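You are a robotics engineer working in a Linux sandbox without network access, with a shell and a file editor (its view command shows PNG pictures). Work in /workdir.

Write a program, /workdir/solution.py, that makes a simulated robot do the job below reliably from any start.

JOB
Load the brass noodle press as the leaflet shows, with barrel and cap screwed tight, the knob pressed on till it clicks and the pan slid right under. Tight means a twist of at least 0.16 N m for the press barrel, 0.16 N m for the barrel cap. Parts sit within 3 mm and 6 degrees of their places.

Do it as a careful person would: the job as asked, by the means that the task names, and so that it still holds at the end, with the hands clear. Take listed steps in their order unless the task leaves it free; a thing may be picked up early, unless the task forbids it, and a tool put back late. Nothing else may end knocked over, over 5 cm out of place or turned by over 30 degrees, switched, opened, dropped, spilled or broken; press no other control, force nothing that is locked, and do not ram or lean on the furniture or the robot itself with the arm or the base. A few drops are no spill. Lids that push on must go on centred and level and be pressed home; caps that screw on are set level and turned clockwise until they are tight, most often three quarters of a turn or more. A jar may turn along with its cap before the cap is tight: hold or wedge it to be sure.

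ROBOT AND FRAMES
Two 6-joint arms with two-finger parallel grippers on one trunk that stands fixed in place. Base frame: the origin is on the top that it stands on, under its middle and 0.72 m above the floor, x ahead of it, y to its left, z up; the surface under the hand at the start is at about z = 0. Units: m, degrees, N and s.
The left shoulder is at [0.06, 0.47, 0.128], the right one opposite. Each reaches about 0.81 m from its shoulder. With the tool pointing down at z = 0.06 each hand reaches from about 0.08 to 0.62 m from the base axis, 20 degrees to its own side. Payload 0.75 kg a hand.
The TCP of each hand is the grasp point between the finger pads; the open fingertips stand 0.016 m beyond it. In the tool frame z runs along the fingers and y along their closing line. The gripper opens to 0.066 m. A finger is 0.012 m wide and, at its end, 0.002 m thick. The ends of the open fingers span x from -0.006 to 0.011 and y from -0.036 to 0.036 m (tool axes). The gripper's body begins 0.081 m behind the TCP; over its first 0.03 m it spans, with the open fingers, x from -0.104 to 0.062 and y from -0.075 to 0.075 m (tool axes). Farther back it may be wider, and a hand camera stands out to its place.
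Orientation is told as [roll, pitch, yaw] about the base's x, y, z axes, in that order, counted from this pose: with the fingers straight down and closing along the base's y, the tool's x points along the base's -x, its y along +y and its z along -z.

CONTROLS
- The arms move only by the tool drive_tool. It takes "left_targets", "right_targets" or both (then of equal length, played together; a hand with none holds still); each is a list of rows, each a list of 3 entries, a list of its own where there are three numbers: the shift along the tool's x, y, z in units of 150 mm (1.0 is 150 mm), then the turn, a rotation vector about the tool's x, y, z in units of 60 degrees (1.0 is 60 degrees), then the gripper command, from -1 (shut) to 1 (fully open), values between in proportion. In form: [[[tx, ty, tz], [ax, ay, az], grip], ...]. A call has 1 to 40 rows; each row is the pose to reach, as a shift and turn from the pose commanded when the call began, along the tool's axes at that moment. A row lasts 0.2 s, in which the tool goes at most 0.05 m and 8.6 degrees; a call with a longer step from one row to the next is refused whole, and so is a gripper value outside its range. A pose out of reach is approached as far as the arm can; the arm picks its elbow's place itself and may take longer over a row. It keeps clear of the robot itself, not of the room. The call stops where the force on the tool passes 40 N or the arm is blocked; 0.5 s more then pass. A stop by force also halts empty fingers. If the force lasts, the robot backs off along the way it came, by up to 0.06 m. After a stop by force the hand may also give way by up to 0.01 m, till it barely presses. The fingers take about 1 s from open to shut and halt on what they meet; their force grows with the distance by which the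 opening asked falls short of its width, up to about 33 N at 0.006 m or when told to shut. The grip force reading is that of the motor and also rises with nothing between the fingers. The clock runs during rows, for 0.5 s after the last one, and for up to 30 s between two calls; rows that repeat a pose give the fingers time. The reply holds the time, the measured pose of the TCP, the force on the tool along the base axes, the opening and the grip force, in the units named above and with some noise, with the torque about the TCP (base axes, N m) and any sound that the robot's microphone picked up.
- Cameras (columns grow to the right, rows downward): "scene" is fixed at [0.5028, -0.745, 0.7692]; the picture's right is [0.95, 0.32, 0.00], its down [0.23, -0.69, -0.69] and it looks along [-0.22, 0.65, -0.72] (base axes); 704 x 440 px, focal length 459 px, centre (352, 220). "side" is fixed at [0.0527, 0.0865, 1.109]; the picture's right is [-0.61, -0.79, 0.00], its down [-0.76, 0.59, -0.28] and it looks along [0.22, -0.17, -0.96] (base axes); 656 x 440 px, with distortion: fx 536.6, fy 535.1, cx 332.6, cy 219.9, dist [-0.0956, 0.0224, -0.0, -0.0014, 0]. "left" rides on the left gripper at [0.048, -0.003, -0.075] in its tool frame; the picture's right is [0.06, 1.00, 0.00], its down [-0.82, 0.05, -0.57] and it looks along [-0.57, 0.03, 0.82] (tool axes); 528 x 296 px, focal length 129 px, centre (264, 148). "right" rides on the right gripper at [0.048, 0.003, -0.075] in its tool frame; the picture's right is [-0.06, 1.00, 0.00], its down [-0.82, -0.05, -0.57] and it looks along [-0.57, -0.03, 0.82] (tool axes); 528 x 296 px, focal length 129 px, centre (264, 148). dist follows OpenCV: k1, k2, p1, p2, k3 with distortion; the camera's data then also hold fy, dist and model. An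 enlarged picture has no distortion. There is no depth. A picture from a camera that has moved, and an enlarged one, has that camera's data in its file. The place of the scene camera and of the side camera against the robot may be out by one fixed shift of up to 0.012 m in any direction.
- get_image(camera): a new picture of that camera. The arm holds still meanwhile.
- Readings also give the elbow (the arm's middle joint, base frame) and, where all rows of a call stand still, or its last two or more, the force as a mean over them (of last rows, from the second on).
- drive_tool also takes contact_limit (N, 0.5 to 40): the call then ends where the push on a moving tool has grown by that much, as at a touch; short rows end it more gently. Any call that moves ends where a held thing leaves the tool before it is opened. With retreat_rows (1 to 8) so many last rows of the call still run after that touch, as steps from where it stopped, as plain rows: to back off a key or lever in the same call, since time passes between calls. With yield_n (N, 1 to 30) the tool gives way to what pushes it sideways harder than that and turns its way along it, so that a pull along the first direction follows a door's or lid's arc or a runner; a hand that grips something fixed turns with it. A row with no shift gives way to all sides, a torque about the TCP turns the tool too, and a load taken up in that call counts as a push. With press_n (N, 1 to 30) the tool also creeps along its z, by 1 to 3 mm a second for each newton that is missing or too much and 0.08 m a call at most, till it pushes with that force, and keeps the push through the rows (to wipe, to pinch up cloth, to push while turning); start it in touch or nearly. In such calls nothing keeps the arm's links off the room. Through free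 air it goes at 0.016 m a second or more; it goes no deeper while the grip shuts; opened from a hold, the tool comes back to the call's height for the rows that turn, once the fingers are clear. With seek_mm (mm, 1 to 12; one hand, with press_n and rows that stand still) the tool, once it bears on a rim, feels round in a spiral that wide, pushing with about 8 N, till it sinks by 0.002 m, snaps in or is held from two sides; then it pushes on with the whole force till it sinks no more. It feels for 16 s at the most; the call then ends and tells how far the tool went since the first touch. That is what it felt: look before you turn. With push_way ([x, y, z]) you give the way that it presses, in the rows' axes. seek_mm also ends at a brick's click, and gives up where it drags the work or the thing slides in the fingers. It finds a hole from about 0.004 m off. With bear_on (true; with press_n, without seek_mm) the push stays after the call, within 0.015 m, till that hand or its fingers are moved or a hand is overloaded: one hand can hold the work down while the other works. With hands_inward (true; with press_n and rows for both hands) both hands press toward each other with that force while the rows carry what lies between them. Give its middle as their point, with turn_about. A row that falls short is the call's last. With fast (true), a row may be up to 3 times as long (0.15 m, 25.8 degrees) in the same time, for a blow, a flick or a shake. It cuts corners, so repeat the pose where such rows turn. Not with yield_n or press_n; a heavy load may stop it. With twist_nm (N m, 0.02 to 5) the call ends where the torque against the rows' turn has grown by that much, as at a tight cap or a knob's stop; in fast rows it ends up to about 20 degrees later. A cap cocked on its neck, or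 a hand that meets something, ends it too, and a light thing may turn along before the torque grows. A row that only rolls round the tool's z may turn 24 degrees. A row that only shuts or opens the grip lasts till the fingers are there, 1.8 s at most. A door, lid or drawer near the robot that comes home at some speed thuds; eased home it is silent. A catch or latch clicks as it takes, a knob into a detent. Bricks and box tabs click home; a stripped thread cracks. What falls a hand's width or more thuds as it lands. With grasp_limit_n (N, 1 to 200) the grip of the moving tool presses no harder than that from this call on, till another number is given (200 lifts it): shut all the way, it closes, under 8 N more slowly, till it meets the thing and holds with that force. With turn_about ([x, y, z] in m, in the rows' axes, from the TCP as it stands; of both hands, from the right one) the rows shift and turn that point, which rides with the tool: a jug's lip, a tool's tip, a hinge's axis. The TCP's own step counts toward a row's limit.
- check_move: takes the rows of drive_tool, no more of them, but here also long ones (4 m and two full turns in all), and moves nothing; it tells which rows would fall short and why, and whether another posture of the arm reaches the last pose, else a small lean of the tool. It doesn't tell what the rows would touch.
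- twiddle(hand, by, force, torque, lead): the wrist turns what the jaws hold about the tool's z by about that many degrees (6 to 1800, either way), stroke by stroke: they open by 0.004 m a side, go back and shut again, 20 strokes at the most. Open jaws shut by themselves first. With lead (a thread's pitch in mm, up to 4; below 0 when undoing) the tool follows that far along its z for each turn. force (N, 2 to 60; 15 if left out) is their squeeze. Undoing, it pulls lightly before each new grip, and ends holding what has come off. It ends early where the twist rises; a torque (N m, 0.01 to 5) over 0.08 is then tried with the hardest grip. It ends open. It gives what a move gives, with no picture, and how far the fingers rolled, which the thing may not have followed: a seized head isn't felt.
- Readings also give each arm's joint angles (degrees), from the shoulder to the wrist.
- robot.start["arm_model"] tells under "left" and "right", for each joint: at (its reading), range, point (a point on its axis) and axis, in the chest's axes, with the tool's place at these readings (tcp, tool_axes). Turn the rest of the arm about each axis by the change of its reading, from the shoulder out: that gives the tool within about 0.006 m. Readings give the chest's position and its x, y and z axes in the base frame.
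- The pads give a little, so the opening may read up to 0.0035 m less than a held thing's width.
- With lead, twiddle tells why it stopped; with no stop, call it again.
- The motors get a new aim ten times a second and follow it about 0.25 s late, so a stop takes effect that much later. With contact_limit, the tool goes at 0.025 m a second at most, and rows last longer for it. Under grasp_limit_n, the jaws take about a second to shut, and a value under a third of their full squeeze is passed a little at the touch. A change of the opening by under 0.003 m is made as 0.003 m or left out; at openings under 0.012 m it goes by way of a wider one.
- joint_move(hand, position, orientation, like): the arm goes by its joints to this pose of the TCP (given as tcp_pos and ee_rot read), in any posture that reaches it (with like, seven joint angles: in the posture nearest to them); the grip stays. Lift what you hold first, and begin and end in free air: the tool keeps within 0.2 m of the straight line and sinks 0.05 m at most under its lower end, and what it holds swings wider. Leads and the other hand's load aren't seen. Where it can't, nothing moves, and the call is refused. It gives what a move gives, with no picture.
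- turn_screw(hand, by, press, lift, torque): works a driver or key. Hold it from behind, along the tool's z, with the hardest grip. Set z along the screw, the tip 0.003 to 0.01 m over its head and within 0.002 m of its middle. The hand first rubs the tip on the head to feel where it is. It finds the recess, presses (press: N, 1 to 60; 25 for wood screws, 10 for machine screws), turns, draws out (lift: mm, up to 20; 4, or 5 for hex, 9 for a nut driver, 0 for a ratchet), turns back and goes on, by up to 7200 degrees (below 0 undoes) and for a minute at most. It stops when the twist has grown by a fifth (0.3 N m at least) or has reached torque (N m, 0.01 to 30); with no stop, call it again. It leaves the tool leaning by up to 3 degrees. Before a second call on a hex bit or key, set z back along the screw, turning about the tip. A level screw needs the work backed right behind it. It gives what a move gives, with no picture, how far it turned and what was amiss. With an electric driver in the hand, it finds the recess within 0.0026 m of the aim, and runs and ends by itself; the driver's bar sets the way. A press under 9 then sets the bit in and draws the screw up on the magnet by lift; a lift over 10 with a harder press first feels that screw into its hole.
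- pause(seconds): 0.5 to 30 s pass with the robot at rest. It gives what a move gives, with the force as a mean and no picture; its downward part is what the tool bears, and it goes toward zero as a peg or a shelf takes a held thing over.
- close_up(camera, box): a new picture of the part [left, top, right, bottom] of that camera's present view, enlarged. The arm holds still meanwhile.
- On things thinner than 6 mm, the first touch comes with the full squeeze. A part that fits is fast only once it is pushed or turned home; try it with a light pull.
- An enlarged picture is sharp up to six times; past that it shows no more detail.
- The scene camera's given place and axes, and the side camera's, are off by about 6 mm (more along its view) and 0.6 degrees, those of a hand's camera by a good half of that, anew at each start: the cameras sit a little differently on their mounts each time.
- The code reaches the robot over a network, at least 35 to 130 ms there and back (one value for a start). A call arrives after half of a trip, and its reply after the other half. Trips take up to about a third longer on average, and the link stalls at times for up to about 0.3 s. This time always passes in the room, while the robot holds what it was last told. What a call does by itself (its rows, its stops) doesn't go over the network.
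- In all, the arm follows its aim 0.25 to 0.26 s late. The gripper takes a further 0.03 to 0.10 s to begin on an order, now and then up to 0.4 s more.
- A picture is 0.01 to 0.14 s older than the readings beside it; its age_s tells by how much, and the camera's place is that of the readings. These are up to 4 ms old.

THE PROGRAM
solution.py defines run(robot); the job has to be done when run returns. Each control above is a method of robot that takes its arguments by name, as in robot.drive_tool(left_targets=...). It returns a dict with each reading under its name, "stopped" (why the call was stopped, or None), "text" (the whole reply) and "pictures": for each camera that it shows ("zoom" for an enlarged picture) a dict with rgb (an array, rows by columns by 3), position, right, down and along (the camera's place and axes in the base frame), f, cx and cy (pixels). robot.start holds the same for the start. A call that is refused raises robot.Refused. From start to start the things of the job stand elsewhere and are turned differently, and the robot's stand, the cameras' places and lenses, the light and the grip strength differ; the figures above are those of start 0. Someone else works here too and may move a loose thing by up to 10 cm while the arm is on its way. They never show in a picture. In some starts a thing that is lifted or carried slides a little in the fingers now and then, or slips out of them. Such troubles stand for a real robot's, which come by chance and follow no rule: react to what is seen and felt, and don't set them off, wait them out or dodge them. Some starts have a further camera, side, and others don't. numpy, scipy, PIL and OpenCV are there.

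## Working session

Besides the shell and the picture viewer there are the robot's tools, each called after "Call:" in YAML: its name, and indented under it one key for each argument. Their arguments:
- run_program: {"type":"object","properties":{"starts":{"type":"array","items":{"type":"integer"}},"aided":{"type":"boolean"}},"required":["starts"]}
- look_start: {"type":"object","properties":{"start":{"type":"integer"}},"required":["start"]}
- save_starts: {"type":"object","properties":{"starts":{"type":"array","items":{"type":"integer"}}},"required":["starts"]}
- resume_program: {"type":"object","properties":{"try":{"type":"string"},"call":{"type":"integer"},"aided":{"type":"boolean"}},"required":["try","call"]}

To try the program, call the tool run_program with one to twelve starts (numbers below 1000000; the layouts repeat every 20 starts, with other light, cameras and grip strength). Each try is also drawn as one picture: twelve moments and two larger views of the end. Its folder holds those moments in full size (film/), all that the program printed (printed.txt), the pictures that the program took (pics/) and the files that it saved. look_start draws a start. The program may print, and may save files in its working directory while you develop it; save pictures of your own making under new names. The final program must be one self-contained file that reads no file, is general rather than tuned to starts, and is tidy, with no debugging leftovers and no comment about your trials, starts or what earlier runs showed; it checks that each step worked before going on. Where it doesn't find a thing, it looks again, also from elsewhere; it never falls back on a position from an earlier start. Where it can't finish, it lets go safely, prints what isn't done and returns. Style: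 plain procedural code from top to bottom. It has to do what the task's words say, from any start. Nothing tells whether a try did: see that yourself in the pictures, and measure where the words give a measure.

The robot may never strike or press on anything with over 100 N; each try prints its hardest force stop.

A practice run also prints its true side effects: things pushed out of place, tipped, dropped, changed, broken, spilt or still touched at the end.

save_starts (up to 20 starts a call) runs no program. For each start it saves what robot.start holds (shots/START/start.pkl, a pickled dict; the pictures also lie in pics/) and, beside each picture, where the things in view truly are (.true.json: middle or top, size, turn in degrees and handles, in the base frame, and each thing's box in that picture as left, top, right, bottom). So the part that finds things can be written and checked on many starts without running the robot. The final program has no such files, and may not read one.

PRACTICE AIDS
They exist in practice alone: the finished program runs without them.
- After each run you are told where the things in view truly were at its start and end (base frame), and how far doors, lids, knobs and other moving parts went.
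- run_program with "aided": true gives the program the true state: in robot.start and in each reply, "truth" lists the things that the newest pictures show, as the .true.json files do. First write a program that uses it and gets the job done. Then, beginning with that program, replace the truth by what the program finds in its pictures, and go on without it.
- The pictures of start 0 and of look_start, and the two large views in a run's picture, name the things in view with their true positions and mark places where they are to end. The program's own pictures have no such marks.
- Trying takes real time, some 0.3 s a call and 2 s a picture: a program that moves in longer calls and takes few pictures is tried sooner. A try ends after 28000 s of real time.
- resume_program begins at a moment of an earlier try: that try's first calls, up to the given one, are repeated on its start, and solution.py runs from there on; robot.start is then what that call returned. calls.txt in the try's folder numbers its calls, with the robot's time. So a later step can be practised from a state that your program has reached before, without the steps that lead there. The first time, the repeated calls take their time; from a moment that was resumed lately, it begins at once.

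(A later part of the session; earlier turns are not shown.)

```bash
cd /workdir && cat src/4_arm.py src/8_handle.py
```

```text
# ---------------------------------------------------------------- arms

SIDE = {"left": 1, "right": -1}
UPPER_ARM, FOREARM, HAND_LENGTH, ELBOW_KINK = 0.30594, 0.3, 0.1998, np.arctan2(0.06, 0.3)
LOWEST = np.array([-150, -90, 17, -150, 14, -170]) * DEG
HIGHEST = np.array([150, 62, 160, 150, 122, 170]) * DEG
FRICTION = np.array([0.16, 0.8, 0.5, 0.12, 0.24, 0.13]) * DEG
STIFFNESS = np.array([43, 265, 227, 10, 37, 10.4])
OPEN = 0.066
PAD = np.array([0.0027, 0, 0.009])


class Setback(Exception):
    """A step did not go as planned."""


def links(arm, joints):
    """The frames of forearm (at the elbow) and tool."""
    swing, shoulder, elbow, twist, bend, roll = np.moveaxis(joints, -1, 0)
    forearm = (shift(*arm["shoulder"]) @ turn(Z, swing) @ turn(Y, shoulder + ELBOW_KINK)
               @ shift(0, 0, UPPER_ARM) @ turn(Y, elbow - ELBOW_KINK))
    return forearm, (forearm @ shift(0, 0, FOREARM) @ turn(Z, twist) @ turn(Y, bend)
                     @ turn(Z, roll) @ shift(0, 0, HAND_LENGTH))


def tool_at(arm, joints):
    return links(arm, joints)[1]


def joints_for(arm, tool):
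    """The joint angles that give a tool pose; beyond reach, those of the stretched arm."""
    wrist = tool[..., :3, 3] - tool[..., :3, Z] * HAND_LENGTH - arm["shoulder"]
    swing = np.arctan2(wrist[..., Y], wrist[..., X])
    elbow = np.arccos(np.clip((norm(wrist) ** 2 - UPPER_ARM ** 2 - FOREARM ** 2) / (2 * UPPER_ARM * FOREARM), -1, 1))
    shoulder = (np.arctan2(norm(wrist[..., :2]), wrist[..., Z])
                - np.arctan2(FOREARM * np.sin(elbow), UPPER_ARM + FOREARM * np.cos(elbow)))
    rest = turn(Y, -shoulder - elbow) @ turn(Z, -swing) @ tool
    return np.stack([swing, shoulder - ELBOW_KINK, elbow + ELBOW_KINK, np.arctan2(rest[..., 1, 2], rest[..., 0, 2]),
                     lean_of(rest), np.arctan2(rest[..., 2, 1], -rest[..., 2, 0])], -1)


def slack(arm, joints):
    """How far the joints stay from the ends of their useful ranges; below 0 is out of reach."""
    read = joints - arm["offsets"]
    margin = np.minimum(read - LOWEST, HIGHEST - read)
    margin[..., 2] = np.minimum(margin[..., 2], joints[..., 2] - LOWEST[2])
    return margin.min(-1)


def read_pose(reply, hand):
    angles = Rotation.from_euler("xyz", reply[hand + "_ee_rot"], degrees=True)
    return from_vector(np.r_[reply[hand + "_tcp_pos"], angles.as_rotvec()]) @ DOWN


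def new_arm(robot, hand):
    start = robot.start
    shoulder = np.add(start["arm_model"][hand]["point"][1], start["chest position"])
    picture = start["pictures"][hand]
    arm = dict(robot=robot, hand=hand, shoulder=shoulder, offsets=np.zeros(6), mount=np.eye(4),
               camera=inv(read_pose(start, hand)) @ told_pose(picture), cast=colour_cast(picture),
               sightings=[], tips=None, way=np.zeros(6), drift=np.zeros(6), asked=OPEN, held=None, gripped=0.0,
               command=None)
    take_readings(arm, start)
    return arm


def take_readings(arm, reply):
    arm["read"] = joints_for(arm, read_pose(reply, arm["hand"]))
    arm["opening"], arm["force"] = reply[arm["hand"] + "_grip_width"], np.array(reply[arm["hand"] + "_ft_force"])


def true_joints(arm):
    return arm["read"] + arm["offsets"]


def true_tool(arm):
    return tool_at(arm, true_joints(arm))


def lead(arm, joints, way):
    """How far the command must lie beyond the joints, against gravity and friction."""
    forearm = -0.46 * DEG * np.sin(joints[1] + joints[2])
    sag = np.array([0, forearm - 1.25 * DEG * np.sin(joints[1] + ELBOW_KINK), forearm, 0, 0, 0])
    return sag + arm["drift"] + FRICTION * way


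def guess_command(arm):
    """After a call that set the command by itself, takes it to be what holds the arm here."""
    arm["way"] = np.zeros(6)
    arm["command"] = arm["read"] + lead(arm, arm["read"], arm["way"])


def reset_command(arm):
    """In free air, gives the arm a known command at the place where it is."""
    arm["drift"] = np.zeros(6)
    guess_command(arm)
    pose = tool_at(arm, arm["command"])
    angles = Rotation.from_matrix((pose @ DOWN)[:3, :3]).as_euler("xyz", degrees=True)
    take_readings(arm, arm["robot"].joint_move(hand=arm["hand"], position=pose[:3, 3].tolist(),
                                               orientation=angles.tolist()))


def has_lost(arm):
    return arm["held"] is not None and arm["opening"] < 0.6 * arm["gripped"]


def drive(arm, commands, **options):
    """Plays commanded joint angles, one row each, and returns the last reply."""
    for first in range(0, len(commands), 40):
        rows, part = [], commands[first:first + 40]
        for pose in inv(tool_at(arm, arm["command"])) @ tool_at(arm, np.array(part)):
            vector = to_vector(pose)
            rows.append([(vector[:3] / 0.15).tolist(), (vector[3:] / (60 * DEG)).tolist(),
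                         float(2 * arm["asked"] / OPEN - 1)])
        reply = arm["robot"].drive_tool(**{arm["hand"] + "_targets": rows}, **options)
        take_readings(arm, reply)
        arm["command"] = part[-1]
        # To keep clear of itself the robot cuts commands short; the joints then lag with no force to show for it.
        lag = abs(arm["command"] - arm["read"] - lead(arm, arm["read"], 0))[1:3].max()
        if reply["stopped"] or (norm(arm["force"]) < 9 and (lag > 2 * DEG or "out of reach" in reply["text"])):
            guess_command(arm)
        if reply["stopped"]:
            break
    if has_lost(arm):
        raise Setback(f"the {arm['held'][0]} slipped out of the fingers")
    return reply


def steps_between(arm, first, last, stride):
    """Joint angles from first (left out) to last, with the tool moving by stride at most."""
    count = 1
    while True:
        path = first + np.linspace(0, 1, count + 1)[:, None] * (last - first)
        poses = tool_at(arm, path)
        moves = np.array([to_vector(step) for step in inv(poses[:-1]) @ poses[1:]])
        excess = max(norm(moves[:, :3]).max() / stride, norm(moves[:, 3:]).max() / (7.5 * DEG))
        if excess <= 1:
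            return list(path[1:])
        count = max(count + 1, int(count * excess))


def follow(arm, path, stride=0.04, free=True, **options):
    """Moves through true joint angles. In free air it also learns how the joints trail."""
    commands, before, begin = [arm["command"]], arm["read"], arm["read"]
    for joints in np.array(path) - arm["offsets"]:
        moving = abs(joints - before) > 0.02 * DEG
        arm["way"] = np.where(moving, np.sign(joints - before), 0.5 * arm["way"])
        command = joints + lead(arm, joints, arm["way"])
        taut = before + lead(arm, before, arm["way"])
        if norm(joints - before) > 3 * DEG and norm(taut - commands[-1]) > 0.7 * DEG:
            commands += steps_between(arm, commands[-1], taut, 0.04)
        commands += steps_between(arm, commands[-1], command, stride if len(commands) > 1 else max(stride, 0.025))
        before = joints
    reply = drive(arm, commands[1:], **options)
    if reply["stopped"] and free:
        raise Setback(f"the {arm['hand']} arm was stopped: {reply['stopped']}")
    short = np.where(moving, joints - arm["read"], 0)
    if free and abs(short).max() > 2 * DEG and norm(arm["force"]) < 9:
        guess_command(arm)
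        reply = follow(arm, [path[-1]], stride, False)
    elif free:
        arm["drift"] = np.clip(arm["drift"] + 0.4 * short, -0.8 * DEG, 0.8 * DEG)
    return reply


def straight(arm, goal, begin=None):
    """True joint angles along the straight line from the tool's pose to the goal."""
    begin = true_tool(arm) if begin is None else begin
    vector = to_vector(inv(begin) @ goal)
    count = int(max(norm(vector[:3]) / 0.015, norm(vector[3:]) / (5 * DEG))) + 1
    return joints_for(arm, np.array([begin @ from_vector(vector * (k + 1) / count) for k in range(count)]))


def go_straight(arm, goal, stride=0.025, **options):
    return follow(arm, straight(arm, goal), stride, **options)


def steer(arm, move, point):
    """Shifts the command for a point of the tool. The wrist, which sticks least, makes the level part."""
    joints, tool = true_joints(arm), true_tool(arm)
    wrist = apply(tool, [0, 0, -HAND_LENGTH])
    lever = apply(tool, point) - wrist
    swing = np.array([-move[Y], move[X], 0]) / lever[Z]
    swung = shift(*wrist) @ from_vector(np.r_[0, 0, move[Z] - np.cross(swing, lever)[Z], swing]) @ shift(*-wrist) @ tool
    step, before = joints_for(arm, swung) - joints, arm["way"]
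    arm["way"] = np.where((abs(step) > 0.1 * DEG) & [0, 1, 1, 0, 0, 0] & (move[Z] < 0), np.sign(step), before)
    return drive(arm, [arm["command"] + step + 0.6 * FRICTION * (arm["way"] - before)])


def creep(arm, goal, point, gate=0.0, step=0.002, give=0.006):
    """Lowers a point of the tool in short steps to where the goal has it. Returns the height left.

    The point is kept on the goal's vertical, the more strictly the nearer it comes to the
    gate's height over the goal. The descent ends where the tool, bearing on something, falls
    behind by about give.
    """
    target, behind, waits = apply(goal, point), 0.0, 0
    while True:
        off = apply(true_tool(arm), point) - target
        if off[Z] < 0.0007 or behind > give * np.interp(arm["force"][Z], (4, 7, 18), (3, 1, 0)):
            return off[Z]
        astray = norm(off[:2]) > 0.0008 + 0.3 * abs(off[Z] - gate) and off[Z] > gate - 0.002 and waits < 4
        waits = waits + 1 if astray else 0
        down = 0.0 if astray else min(max(step, 0.3 * abs(off[Z] - gate)), 3 * step, max(off[Z], 0.0012))
        gain = 0.4 + 0.5 * ramp(norm(off[:2]), 0.0007, 0.002) if off[Z] > gate - 0.002 else 0.3
        if steer(arm, np.r_[-gain * off[:2], -down], point)["stopped"]:
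            raise Setback(f"the {arm['hand']} hand ran into something")
        behind = max(behind + down - (off[Z] + target[Z] - apply(true_tool(arm), point)[Z]), -0.002)


def make_up(arm, goal):
    """Adds to the command most of what the joints fall short of a pose."""
    short = joints_for(arm, goal) - true_joints(arm)
    drive(arm, steps_between(arm, arm["command"], arm["command"] + 0.75 * short, 0.02))


def close_in(arm, goal):
    """Goes to a pose in free air, as exactly as the joints allow."""
    go_straight(arm, goal, 0.012)
    for _ in range(4):
        if norm(true_tool(arm)[:3, 3] - goal[:3, 3]) > 0.0015:
            make_up(arm, goal)


def push(arm, joints, force):
    """Sets the command so far beyond true joint angles that the pads, if held there, push with a force."""
    pads = apply(tool_at(arm, joints + 1e-4 * np.eye(7, 6)), [PAD])[:, 0]
    command = joints - arm["offsets"] + lead(arm, joints, 0) + (pads[:6] - pads[6]) / 1e-4 @ force / STIFFNESS
    arm["way"] = np.zeros(6)
    return drive(arm, steps_between(arm, arm["command"], command, 0.02) + [command])


def relax(arm):
    """Takes back whatever the arm is pushing with."""
    push(arm, true_joints(arm), np.zeros(3))


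def roll(arm, angle):
    """Turns the last joint alone. Returns the twist that it then bears."""
    count = int(abs(angle) / (20 * DEG)) + 1
    reply = drive(arm, [arm["command"] + np.eye(6)[5] * angle * (k + 1) / count for k in range(count)])
    if reply["stopped"]:
        raise Setback(f"the {arm['hand']} wrist was stopped: {reply['stopped']}")
    return 0.5 * (reply[arm["hand"] + "_moment"][Z] + STIFFNESS[5] * (arm["command"] - arm["read"])[5])


def set_grip(arm, opening, force=200):
    """Opens or shuts the fingers with the arm at rest."""
    arm["asked"] = float(np.clip(opening, 0, OPEN))
    return drive(arm, [arm["command"]] * 2, grasp_limit_n=force)


# ---------------------------------------------------------------- planning grips

# For each part: height of the pads on its axis, its width there, and the grip's force.
GRIPS = {"die cup": (0.016, 0.038, 200), "dough": (0.034, 0.03, 3), "barrel": (0.055, 0.0458, 200),
         "piston": (0.072, 0.0098, 200), "cap": (0.012, 0.0556, 200), "knob": (0.022, 0.042, 200),
         "pan": (0.026, 0.014, 200)}
TILTS = np.arange(-142.5, 143, 7.5) * DEG


def grips(name):
    """Tool poses in a part's frame, by kind and spin. The spins of one kind hold a round part alike."""
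    height = GRIPS[name][0]
    if name == "pan":
        tilts, flips = np.arange(-22.5, 61, 7.5) * DEG, turn(Z, np.array([0, np.pi]))[:, None]
        return (hand_pose(-0.065, 0, height, 0, tilts) @ flips @ shift(*-PAD)).reshape(-1, 1, 4, 4)
    heights = np.where((abs(TILTS) > 91 * DEG) & (name in HOLES), 2 * middle_of(name)[Z] - height, height)
    return hand_pose(0, 0, heights[:, None], SPINS[None], TILTS[:, None]) @ shift(*-PAD)


def open_width(name):
    return min(GRIPS[name][1] + (0.02 if name == "pan" else 0.03), OPEN)


def effort(world, arm, name, poses, choices):
    """How awkward each of the grips is for taking a part through the poses; inf where it cannot."""
    tools = np.array([pose @ choices for pose in poses])
    joints = joints_for(arm, tools)
    room, tilt = slack(arm, joints).min(0), lean_of(tools[0] @ DOWN)
    good = (room > 1 * DEG) & (np.abs(np.diff(joints, axis=0)).max((0, -1)) < 60 * DEG) & (tilt < 80 * DEG)
    gaps = np.zeros(room.shape)
    if good.any():
        gaps[good] = clearance(world, arm, joints[:, good].reshape(-1, 6), hand_balls(open_width(name)),
                               [name]).reshape(len(tools), -1).min(0)
    cost = (ramp(room, 15 * DEG, 0) ** 2 + 2 * ramp(joints[..., 2].min(0), 70 * DEG, 17 * DEG) ** 2
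            + 2 * ramp(gaps, 0.025, 0) ** 2 + tilt ** 2 + 3 * abs(tools[0, ..., Z, Y])
            + 0.1 * abs(joints[0, ..., 3]) + 0.1 * abs(joints[0, ..., 5]))
    for tool in world["shunned"]:
        apart = inv(tool) @ tools[0]
        angle = np.arccos(np.clip((np.trace(apart, axis1=-2, axis2=-1) - 2) / 2, -1, 1))
        cost += 1.5 * ramp(norm(apart[..., :3, 3]), 0.05, 0.03) * ramp(angle, 55 * DEG, 20 * DEG)
    return np.where(good & (gaps > 0.002), cost, np.inf)


def best_grip(world, arm, name, poses, choices):
    costs = effort(world, arm, name, poses, choices)
    if not np.isfinite(costs.min()):
        raise Setback(f"the {arm['hand']} hand has no grip for the {name}")
    grip = choices[np.unravel_index(np.argmin(costs), costs.shape)]
    world["last_grip"] = [poses[0] @ grip]
    return grip


def lifting(pose):
    return [pose, raised(pose, 0.05)]


def efforts(world, name, poses):
    """The least effort for each arm and kind of grip."""
    return np.array([effort(world, arm, name, poses, grips(name)).min(1) for arm in world["arms"].values()])


def rest_places(world, name, lean):
    """Poses on the table with room for a part and a hand, the handiest first."""
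    spots = np.stack(np.meshgrid(np.arange(0.08, 0.46, 0.02), np.arange(-0.4, 0.41, 0.02), [0.0]), -1).reshape(-1, 3)
    others = obstacles(world, [name])
    gaps = np.min([distance_to(spots, *thing) for thing in others], 0)
    chosen = []
    for k in np.argsort(0.15 * abs(spots[:, Y]) + 0.1 * abs(spots[:, X] - 0.22) - np.minimum(gaps, 0.11)):
        if gaps[k] > 0.04 and all(norm(spots[k] - spot) > 0.08 for spot in chosen):
            chosen.append(spots[k])
    headings = range(0, 360, 45 if lean or name == "pan" else 360)
    places = [at_rest(name, spot, lean, heading * DEG) for spot in chosen[:7] for heading in headings]
    points = skin(name, 0.012)
    return [place for place in places if least_gap(apply(place, points), others) > 0.02]


def plan(world, name, way):
    """Chooses arm and kind of grip to take a part along a way.

    Where no single grip does that well, it also gives a place to put the part down in between.
    """
    pose = world["things"][name]
    first, last = efforts(world, name, lifting(pose)), efforts(world, name, way)
    costs, rest = first + last, None
    least, floor = costs.min(), first.min() + last.min()
    for lean in (0, *[lean for lean in LEANS[name] if abs(lean - 90) < 30 and lean_of(pose) > 45 * DEG]):
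        for place in rest_places(world, name, lean) if least > floor + 3 else ():
            between = efforts(world, name, lifting(place))
            total = (first + between).min() + (between + last).min() + 1
            if total < least:
                least, costs, rest = total, first + between, place
    if not np.isfinite(least):
        raise Setback(f"no hand can take the {name} from where it is")
    which, kind = np.unravel_index(np.argmin(costs), costs.shape)
    return list(world["arms"].values())[which], kind, rest


# ---------------------------------------------------------------- taking and leaving

def refit(world, arm, name, reach):
    """Looks at a part and corrects its pose, which may be off by reach. Returns the view."""
    body, guesses, others = SHAPES[name], [world["things"][name]], bodies(world, [name])
    view = look(world, arm, corners(name, guesses[0], 1.5 * reach))
    if reach > 0.005 and name != "pan":
        guesses.append(slide(view, body, guesses[0], reach, open_part(view, bodies(world, [name, "saucer"])))[0])
    spread = [reach, reach, 0.001, 0.008, 0.008, 0.15]
    found = max((fit([view], body, pose, spread, 0.5 * reach, others) for pose in guesses), key=lambda f: f["score"])
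    if found["score"] < 0.65:
        wider = fit([view], body, found["pose"], [0.01, 0.01, *spread[2:]], 0.008, others)
        found = wider if wider["score"] > found["score"] + 0.1 else found
    if found["score"] < 0.4:
        raise Setback(f"the {name} is not where it was")
    world["things"][name] = found["pose"]
    return view


def load_shape(arm):
    """The held part's body. The dough is as thin as the fingers have squeezed it."""
    name, pose = arm["held"]
    thin = min(arm["opening"] / GRIPS[name][1], 1) if name == "dough" else 1
    return moved(SHAPES[name], inv(pose) @ np.diag([1, thin, 1, 1]) @ pose)


def fit_load(world, arm, views, tool):
    """Measures how the held part sits in the fingers. Where the views do not show it, the last measure stands."""
    name, pose = arm["held"]
    body, others, best = load_shape(arm), bodies(world, [name]), dict(score=0.0)
    for size in (1, 3):
        if best["score"] < 0.6:
            spread = [0.002 * size, 0.001, 0.002 * size, 0.012, 0.04 * size, 0.02]
            found = fit(views, body, tool @ pose, spread, 0.003 * size, others, tool @ shift(*PAD))
            best = found if found["score"] > best["score"] + 0.05 else best
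    if best["score"] > 0.35:
        arm["held"] = name, inv(tool) @ best["pose"]


def see_load(world, arm):
    name, pose = arm["held"]
    view = look(world, arm, corners(name, true_tool(arm) @ pose, 0.008))
    fit_load(world, arm, [view], view["tool"])
    arm["held"] = name, inv(view["tool"]) @ right_way_round([view], name, view["tool"] @ arm["held"][1])


def reach_round(world, arm, name, grip):
    """Brings the open fingers down on both sides of a part, looking at it on the way."""
    things = world["things"]
    tool = things[name] @ grip
    above = corners(name, things[name])[:, Z].max() - apply(tool, PAD)[Z] + 0.02
    arm["asked"] = open_width(name)
    travel(world, arm, raised(tool, above + 0.015))
    for height, reach in [(above, 0.005), (0.008, 0.004)]:
        refit(world, arm, name, reach)
        creep(arm, raised(things[name] @ grip, height), PAD, step=0.004, give=0.012)
    refit(world, arm, name, 0.003)
    if creep(arm, things[name] @ grip, PAD) > (0.007 if name == "pan" else 0.003):
        raise Setback(f"the fingers do not get round the {name}")


def grasp(world, arm, name):
    """Shuts the fingers on a part and checks its width."""
    _, width, force = GRIPS[name]
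    pose = inv(true_tool(arm)) @ world["things"][name]
    set_grip(arm, 0, force)
    if not width - (0.009 if name == "dough" else 0.005) < arm["opening"] < width + 0.003:
        raise Setback(f"the fingers missed the {name}")
    gripped = [-0.065 * (name == "pan"), 0, GRIPS[name][0]]
    arm["held"], arm["gripped"] = (name, shift(0, -apply(pose, gripped)[Y], 0) @ pose), arm["opening"]
    del world["things"][name]


def lift(world, arm):
    """Lifts the held part straight up until it is clear of everything."""
    name, pose = arm["held"]
    points = apply(true_tool(arm) @ pose, skin(name, 0.012))
    for height in (0.04, 0.06, 0.08):
        if least_gap(points + [0, 0, height], obstacles(world)) > 0.007:
            break
    go_straight(arm, raised(true_tool(arm), height), 0.01)


def take(world, arm, name, kind):
    """Grips a part and lifts it. Tells whether it did so and the part lay the way round that it was thought to."""
    things, choices = world["things"], grips(name)[kind]
    axis, tool = things[name][:3, Z], things[name] @ best_grip(world, arm, name, lifting(things[name]), choices)
    bearing = np.arctan2(*(tool[:3, 3] - arm["shoulder"])[[Y, X]])
    heading = (heading_of(tool @ DOWN) - bearing + np.pi) % (2 * np.pi) - np.pi
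    arm["asked"] = OPEN
    travel(world, arm, viewpoint(world, arm, apply(things[name], middle_of(name)), 0.22, heading, lean_of(tool @ DOWN)))
    view = refit(world, arm, name, 0.02)
    things[name] = right_way_round([view], name, things[name])
    if things[name][:3, Z] @ axis < 0:
        return False
    reach_round(world, arm, name, best_grip(world, arm, name, lifting(things[name]), choices))
    grasp(world, arm, name)
    lift(world, arm)
    see_load(world, arm)
    return (true_tool(arm) @ arm["held"][1])[:3, Z] @ axis > 0


def release(world, arm):
    name, pose = arm["held"]
    world["things"][name], arm["held"] = true_tool(arm) @ pose, None
    set_grip(arm, open_width(name))


def let_go(world, arm):
    """Opens the fingers and lifts them off the part."""
    release(world, arm)
    go_straight(arm, raised(true_tool(arm), 0.035), 0.01)


def holds(arm):
    """The tool's poses in the held part's frame; a round part may be spun."""
    name, pose = arm["held"]
    return turn(Z, np.zeros(1) if name == "pan" else SPINS) @ inv(pose)


def carry(world, arm, way):
    """Brings the held part to the last pose of a way, spun so that the arm can go the rest of it."""
    travel(world, arm, way[-1] @ best_grip(world, arm, arm["held"][0], way, holds(arm)))


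def tool_for(arm, pose, tool):
    """The tool pose that gives the held part a pose, a round part spun as it is at the given tool pose."""
    name, held = arm["held"]
    return pose @ turn(Z, 0 if name == "pan" else heading_of(levelled(inv(pose) @ tool @ held))) @ inv(held)


def put_down(world, arm, place):
    name = arm["held"][0]
    carry(world, arm, lifting(place))
    see_load(world, arm)
    goal = tool_for(arm, place, true_tool(arm))
    go_straight(arm, raised(goal, 0.012), 0.01)
    creep(arm, raised(goal, -0.001 if name == "dough" else -0.005), PAD)
    let_go(world, arm)
    pose = world["things"][name]
    world["things"][name] = raised(pose, place[Z, 3] - pose[Z, 3])


def fetch(world, name, way):
    """Gets a part into a hand that can take it along the way, and brings it to the way's last pose."""
    for _ in range(6):
        for arm in world["arms"].values():
            if arm["held"] and np.isfinite(effort(world, arm, name, way, holds(arm)).min()):
                carry(world, arm, way)
                return arm
            if arm["held"]:
                put_aside(world, arm)
        park_both(world)
        if name == "dough":
            ends = [world["things"][name], end_for_end(name, world["things"][name])]
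            world["things"][name] = min(ends, key=lambda end: (efforts(world, name, lifting(end))
                                                               + efforts(world, name, way)).min() + lean_of(end))
        arm, kind, rest = plan(world, name, way)
        if take(world, arm, name, kind) and rest is not None:
            put_down(world, arm, rest)
    raise Setback(f"no grip brings the {name} to the press")


def put_aside(world, arm):
    """Puts the held part down on a free spot of the table."""
    name = arm["held"][0]
    for place in [place for lean in LEANS[name] for place in rest_places(world, name, lean)]:
        if np.isfinite(effort(world, arm, name, lifting(place), holds(arm)).min()):
            return put_down(world, arm, place)
    raise Setback(f"there is no place to put the {name} down")
```

```bash
cd /workdir && cat dev/whole.py dev/dbg.py dev/hooks.py dev/noside.py dev/t22.py dev/sum.sh; cp dev/solution_055.py solution.py
```

```text
# ---- whole-run harness
import builtins as _bi, collections as _col, traceback as _tb
_NAMES={"die cup":"die cup","dough":"pandan dough","barrel":"press barrel","piston":"piston","cap":"barrel cap","knob":"push knob","pan":"catch pan"}
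_ring=_col.deque(maxlen=10)
_fit2=fit
def fit(views,body,pose,spread,reach,others=(),pivot=None):
    f=_fit2(views,body,pose,spread,reach,others,pivot)
    name=[n for n in SHAPES if SHAPES[n] is body]
    _ring.append((views[:3],body,f['pose'],others,'%d_%s_%02d'%(_state['calls'],name[0] if name else 'work',100*f['score'])))
    return f
def _dump():
    for views,body,pose,others,tag in list(_ring):
        if 'work' in tag and len(views)==1 and len(body['faces'])>600 and _ring[-1][4]!=tag and not tag.startswith(str(_state['calls']-2)): continue
        for v in views: snap(v,[(body,pose)],tag,others)
    _ring.clear()
def print(*a,**k):
    _bi.print(*a,**k)
    if 'file' not in k:
        say('PRINT',*a)
        if 'loaded' not in str(a): _dump()
def _truth(name):
    t=_state['truth'].get(_NAMES[name]); return t and (t['centre'],t.get('tilt'),t.get('yaw'))
_fit_part=fit_part
def fit_part(world,name,actions):
    if name in world['fitted']: return
    _world[0]=world; _tag[0]=_TAG
    say('=====',name,'cpu %.0f'%_time.process_time())
    _fit_part(world,name,actions)
    say('DONE',name,'truth',_truth(name)); checkpoint(world,name)
_inspect=inspect
def inspect(world,arm,name,guesses):
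    r=_inspect(world,arm,name,guesses); say('INSPECT',name,r,place_at_press(world,name)*1000,'%.1f'%(lean_of(world['things'][name])/DEG),'truth',_truth(name)); return r
_grasp=grasp
def grasp(world,arm,name):
    P=world['things'][name]; m=middle_of(name) if name!='pan' else [-0.024,0,0.02]
    try: _grasp(world,arm,name)
    finally: say('GRASP',name,arm['hand'],'opening %.1f'%(arm['opening']*1000),'est',(inv(world['things']['stand'])@P@shift(*m))[:3,3]*1000,'truth',_truth(name),'tilt %.0f'%(lean_of(true_tool(arm)@DOWN)/DEG))
_roll=roll; _tw=[]
def roll(arm,angle):
    t=_roll(arm,angle)
    if arm['asked']==0: _tw.append((angle,t))
    elif _tw: say('  stroke %.0f deg, twist max %.2f last'%(sum(a for a,_ in _tw)/DEG,max(t for _,t in _tw)),np.array([t for _,t in _tw[-5:]])); _tw.clear()
    return t
_push=push
def push(arm,joints,force):
    r=_push(arm,joints,force); say('  push',force,'read',r[arm['hand']+'_ft_force'],r.get('heard'),'z %.1f'%(true_tool(arm)[2,3]*1000)); return r
_survey=survey; _gb=get_bearings; _nw=new_world
def survey(world,names,**k):
    if _RESUME and len(names)>5: return
    _tag[0]=0; _survey(world,names,**k); _tag[0]=_TAG
    say('SURVEY',{n:(np.round(apply(world['things'][n],middle_of(n))*1000).tolist(),round(lean_of(world['things'][n])/DEG)) if n in world['things'] else None for n in names},'stand',world['things']['stand'][:2,3]*1000)
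    if len(names)>5: checkpoint(world,'survey')
def get_bearings(world):
    if not _RESUME: _gb(world); checkpoint(world,'bearings')
def new_world(robot):
    return restore(robot,_RESUME) if _RESUME else _nw(robot)
_RESUME=None; _TAG=1
_run=run
def run(robot):
    try: _run(_Robot(robot))
    except Exception:
        say(_tb.format_exc()); _dump(); raise
    say('END cpu %.0f'%_time.process_time())
_vow=views_of_work; _last_views=[None]
def views_of_work(world,arm,*a,**k):
    v=_vow(world,arm,*a,**k); _last_views[0]=v; return v
_aim=aim
def aim(world,arm,pose):
    r=_aim(world,arm,pose); name=arm['held'][0]; S=world['things']['stand']
    P=inv(S)@_last_views[0][0]['error']@true_tool(arm)@arm['held'][1]
    t=_state['truth'].get(_NAMES[name]); ax=np.array([round((S[0,3]-0.03)/0.05)*0.05+0.03,round(S[1,3]/0.05)*0.05,0])
    m=middle_of(name) if name!='pan' else [-0.024,0,0.02]
    c=np.array(t['centre'])-ax if t else np.zeros(3)
    say('AIM',name,'views',len(_last_views[0]),'est',apply(P,m)*1000,'%.1f'%(lean_of(P)/DEG),'true',c*1000,t and t.get('tilt'),'rod',(np.array(_state['truth']['piston']['centre'])-ax)*1000 if name in('knob','cap') else '')
    return r
_sr=sight_rod
def sight_rod(world,arm):
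    _sr(world,arm); say('ROD tip',(inv(world['things']['stand'])@rod_tip(world))[:3,3]*1000,'lean %.1f'%(lean_of(world['things']['piston'])/DEG),'truth',_truth('piston'))
_watch=watch
def watch(world,arm):
    _watch(world,arm); o=other_arm(world,arm); say('WATCH',o['hand'],'parked' if is_parked(o) else 'tilt %.0f'%(lean_of(true_tool(o)@DOWN)/DEG),(inv(world['things']['stand'])@true_tool(o))[:3,3]*1000)
_fit=fit
_tag=[None]
def fit(views,body,pose,spread,reach,others=(),pivot=None):
    f=_fit(views,body,pose,spread,reach,others,pivot)
    if _tag[0]:
        name=[n for n in SHAPES if SHAPES[n] is body]
        name=name[0] if name else 'work'
        m=np.zeros(3) if name in SHAPES else apply(inv(pose),pivot[:3,3]) if pivot is not None else RING
        say(' fit',name,'%.2f n%d'%(f['score'],f['count']),'moved',(apply(f['pose'],m)-apply(pose,m))*1000,to_vector(f['pose']@inv(pose))[3:]/DEG,'sd',np.sqrt(np.diag(np.linalg.inv(f['known'])))*np.r_[[1000]*3,[1/DEG]*3])
        if _tag[0]>1:
            for v in views: snap(v,[(body,f['pose'])],name,others)
    return f
_steer=steer
def steer(arm,move,point):
    r=_steer(arm,move,point)
    if _tag[0] and _goal[0] is not None:
        g=_goal[0]; say('   steer',np.array(move)*1000,'->',(apply(true_tool(arm),point)-apply(g,point))*1000,'rot',to_vector(true_tool(arm)@inv(g))[3:]/DEG,'Fz %.0f'%r[arm['hand']+'_ft_force'][2])
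    return r
_creep=creep; _goal=[None]
def creep(arm,goal,point,*a,**k):
    _goal[0]=goal if _verbose[0] else None; n=_state['calls']; m0=(apply(true_tool(arm),point)-apply(goal,point))*1000
    r=_creep(arm,goal,point,*a,**k)
    say('  creep',m0,'->',(apply(true_tool(arm),point)-apply(goal,point))*1000,'rot',to_vector(true_tool(arm)@inv(goal))[3:]/DEG,'in',_state['calls']-n,'elbow %.0f'%(true_joints(arm)[2]/DEG))
    return r
_verbose=[0]
_plan=plan
def plan(world,name,poses):
    t=_time.process_time(); arm,kind,rest=_plan(world,name,poses)
    say('PLAN',name,arm['hand'],kind,TILTS[kind%len(TILTS)]/DEG,None if rest is None else (rest[:3,3],lean_of(rest)/DEG),'%.1fs'%(_time.process_time()-t))
    return arm,kind,rest
_drive=drive
def drive(arm,commands,**k):
    r=_drive(arm,commands,**k)
    if _verbose[0]>1 and arm['held']:
        P=inv(_world[0]['things']['stand'])@true_tool(arm)@arm['held'][1]
        say('   at',P[:3,3]*1000,to_vector(P)[3:]/DEG,r[arm['hand']+'_ft_force'])
    return r
_world=[None]

_gc=guess_command
def guess_command(arm):
    st=[s.name for s in _tb.extract_stack(limit=9)][:-1]
    if arm['command'] is not None and 'reset_command' not in st: say('  RESYNC',arm['hand'],(arm['command']-arm['read']-lead(arm,arm['read'],0))/DEG,arm['force'],'at',true_tool(arm)[:3,3]*1000,st)
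    _gc(arm)

_rwr=right_way_round
def right_way_round(views,name,pose):
    r=_rwr(views,name,pose)
    if name in HOLES: say('ENDS',name,'lean %.0f'%(lean_of(pose)/DEG),['%.2f'%max(holes_seen(v,name,e) for v in views) for e in (pose,end_for_end(name,pose))],'FLIP' if r is not pose else '')
    return r


# ================= development hooks (not part of the final program)
import traceback as _tb, os as _os, pickle as _pickle, sys as _sys, time as _time, copy as _copy
_sys.path.insert(0, '/workdir/dev')
from load import overlay as _overlay
np.set_printoptions(precision=2, suppress=True, linewidth=200)
_state = dict(calls=0, clock=0.0, n=0, truth={}, views=[])

class _Robot:
    def __init__(self, robot): self._r = robot; self.start = robot.start; self.Refused = robot.Refused; _note(robot.start)
    def __getattr__(self, name):
        f = getattr(self._r, name)
        def g(**k):
            _state['calls'] += 1
            try: r = f(**k)
            except self.Refused as e:
                _state['calls'] -= 1; say('  REFUSED', name, str(k)[:300], [s.name for s in _tb.extract_stack(limit=9)]); raise
            _note(r)
            if r.get('stopped') or (name in ('drive_tool', 'joint_move') and _odd(r)):
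                say('  <%s> %s' % (name, _short(r)))
            return r
        return g
def _odd(r):
    return [l for l in r['text'].split('\n') if l.strip() and not l.startswith(('left_', 'right_', 'chest', 'clock', 'truth', 'left joints allow', 'right joints allow', 'stops so far'))]
def _short(r):
    return ' | '.join(_odd(r))[:500] + (' STOPPED' if r.get('stopped') else '') + ' keys=%s' % [k for k in r if not k.startswith(('left', 'right', 'chest', 'clock', 'truth', 'text', 'pictures', 'stop'))]
def _note(r):
    _state['clock'] = r.get('clock', _state['clock'])
    for t in r.get('truth') or []: _state['truth'][t['name']] = t
def say(*a):
    with open('log.txt', 'a') as f: print('[%d %.0fs]' % (_state['calls'], _state['clock']), *a, file=f)
def snap(view, items, tag, others=()):
    _state['n'] += 1
    im = _overlay(globals(), view, items, 2 if view['size'][0] < 600 else 1.5, others)
    cv2.imwrite('ov_%03d_%s.jpg' % (_state['n'], tag.replace(' ', '_')), im, [cv2.IMWRITE_JPEG_QUALITY, 88])
def slim(view):
    return dict(view, rgb=view['rgb'].astype(np.float16), maps={})
def checkpoint(world, tag):
    w = dict(world, robot=None, arms={h: dict(a, robot=None) for h, a in world['arms'].items()})
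    start = {k: v for k, v in world['robot'].start.items()}
    _pickle.dump((w, _state['calls'], start), open('ck_%s.pkl' % tag.replace(' ', '_'), 'wb')); say('checkpoint', tag)
def restore(robot, path):
    w, _state['calls'], robot.start = _pickle.load(open(path, 'rb'))
    w['robot'] = robot; w['fitted'] = set(w['fitted']); w.setdefault('overviews', 1); w.setdefault('shunned', []); w.setdefault('last_grip', [])
    for a in w['arms'].values(): a['robot'] = robot; a.setdefault('force', np.zeros(3))
    return w
_run_ns=run
def run(robot):
    robot.start['pictures'].pop('side',None)
    _run_ns(robot)
import re,glob,collections,numpy as np
np.set_printoptions(precision=1,suppress=True,linewidth=200)
def vec(s): return np.array([float(x) for x in s.split()])
rows=[]
for f in sorted(glob.glob('/workdir/runs/05[346]_start*/log.txt')):
    fits=[];last=None
    for l in open(f):
        c=l.split()[0]
        if c!=last: fits=[]; last=c
        m=re.search(r'fit work (\S+) n(\d+) moved \[(.*?)\] \[(.*?)\] sd \[(.*?)\]',l)
        if m: fits.append((float(m[1]),int(m[2]),vec(m[3]),vec(m[5])))
        m=re.search(r'AIM (.+?) views (\d) est \[(.*?)\] (\S+) true \[(.*?)\] (\S+)',l)
        if m and fits:
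            own=fits[0]; sure=own[0]>0.35 and own[1]>15; e=vec(m[3])-vec(m[5])
            if not sure and int(m[2])>1: e=e+fits[-1][2]
            rows.append((m[1],sure,own[0],own[1],own[3][:3].max(),fits[-1][0],e,f.split('/')[3],c,int(m[2])))
for n in ['die cup','dough','barrel','piston','cap','knob','pan']:
    R=[r for r in rows if r[0]==n]
    for lab,S in [('sure sd<.7',[r for r in R if r[1] and r[4]<0.7]),('sure sd<1.2',[r for r in R if r[1] and 0.7<=r[4]<1.2]),('sure sd>1.2',[r for r in R if r[1] and r[4]>=1.2]),('unsure',[r for r in R if not r[1]])]:
        if S:
            E=np.array([r[6] for r in S]); h=np.hypot(E[:,0],E[:,1])
            print('%-8s %-12s n=%3d  xy rms %.1f max %.1f  z mean %.1f rms %.1f  count med %d  last score med %.2f min %.2f'%(n,lab,len(S),np.sqrt((h**2).mean()),h.max(),E[:,2].mean(),np.sqrt((E[:,2]**2).mean()),np.median([r[3] for r in S]),np.median([r[5] for r in S]),min(r[5] for r in S)))
for r in rows:
    if np.hypot(*r[6][:2])>2.2 and r[0]!='pan': print(r)
#!/bin/bash
# usage: sum.sh run_prefix
for d in /workdir/runs/$1*; do echo "== $(basename $d)"; grep -h "PRINT\|Traceback\|Error\|END\|stopped in\|DONE pan\|DONE knob" $d/log.txt | sed -E 's/ +/ /g' | cut -c1-${W:-200}; done
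```

```bash
cd /workdir && python3 dev/t22.py | cut -c1-220; cat dev/ed.py
```

```text
die cup  sure sd<.7   n= 54  xy rms 0.5 max 1.2  z mean 0.3 rms 0.5  count med 172  last score med 0.74 min 0.54
dough    sure sd<.7   n= 54  xy rms 0.5 max 1.1  z mean 0.5 rms 0.6  count med 148  last score med 0.87 min 0.67
barrel   sure sd<.7   n= 21  xy rms 0.5 max 1.0  z mean 0.4 rms 0.5  count med 89  last score med 0.72 min 0.62
barrel   sure sd<1.2  n= 17  xy rms 0.6 max 1.1  z mean 0.4 rms 0.6  count med 63  last score med 0.71 min 0.64
barrel   sure sd>1.2  n= 74  xy rms 1.3 max 4.5  z mean 0.2 rms 0.9  count med 31  last score med 0.64 min 0.36
barrel   unsure       n= 11  xy rms 1.1 max 1.8  z mean 0.4 rms 0.5  count med 30  last score med 0.65 min 0.60
piston   sure sd<.7   n=  9  xy rms 0.5 max 0.7  z mean 0.9 rms 1.0  count med 109  last score med 0.89 min 0.85
piston   sure sd<1.2  n= 45  xy rms 0.5 max 1.0  z mean 1.0 rms 1.2  count med 118  last score med 0.85 min 0.69
cap      sure sd<.7   n= 95  xy rms 0.6 max 1.6  z mean 0.3 rms 0.6  count med 150  last score med 0.82 min 0.65
cap      sure sd<1.2  n= 13  xy rms 1.1 max 2.1  z mean -0.1 rms 0.4  count med 131  last score med 0.84 min 0.68
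knob     sure sd<.7   n= 33  xy rms 0.7 max 1.4  z mean -0.1 rms 0.4  count med 112  last score med 0.80 min 0.67
knob     sure sd<1.2  n= 27  xy rms 0.8 max 1.6  z mean -0.3 rms 0.6  count med 117  last score med 0.83 min 0.60
pan      sure sd<.7   n= 64  xy rms 1.3 max 4.3  z mean -0.7 rms 1.5  count med 129  last score med 0.66 min 0.38
pan      sure sd<1.2  n=  8  xy rms 0.7 max 0.9  z mean -1.3 rms 1.4  count med 66  last score med 0.58 min 0.47
pan      sure sd>1.2  n=  5  xy rms 1.1 max 1.6  z mean -0.5 rms 1.8  count med 33  last score med 0.75 min 0.54
pan      unsure       n= 60  xy rms 2.9 max 6.1  z mean -1.4 rms 2.2  count med 0  last score med 0.55 min 0.29
('barrel', True, 0.4, 27, np.float64(1.71), 0.45, array([ 0.3,  3.5, -2.1]), '056_start1004', '[206', 4)
('barrel', True, 0.39, 22, np.float64(1.69), 0.38, array([ 0. ,  4. , -1.8]), '056_start1004', '[217', 4)
('barrel', True, 0.46, 17, np.float64(1.63), 0.37, array([ 0.6,  4.3, -2. ]), '056_start1004', '[232', 4)
('barrel', True, 0.37, 21, np.float64(1.77), 0.36, array([ 0. ,  4.5, -2.3]), '056_start1004', '[246', 4)
('barrel', True, 0.43, 20, np.float64(1.61), 0.37, array([-0.2,  3.8, -2.3]), '056_start1004', '[275', 4)
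('barrel', True, 0.4, 18, np.float64(1.78), 0.37, array([-0.2,  3.8, -1.8]), '056_start1004', '[305', 4)
def sub(path,a,b,n=1):
    path='/workdir/src/'+path if not path.startswith('/') else path
    s=open(path).read(); assert s.count(a)>=1,(path,a)
    assert n==0 or s.count(a)==1,('not unique',path,a)
    open(path,'w').write(s.replace(a,b))
def redef(path,name,text):
    import re
    path='/workdir/src/'+path
    s=open(path).read()
    m=re.search(r'^def %s\(.*?(?=^\S|\Z)'%name,s,re.S|re.M)
    m=re.compile(r'^def %s\(.*?\n(?=\n\n\S|\Z)'%name,re.S|re.M).search(s); assert m,name
    new=text.strip('\n')+'\n' if text.strip() else ''
    s=s[:m.start()]+new+(s[m.end():] if new else s[m.end():].lstrip('\n'))
    open(path,'w').write(s)
```

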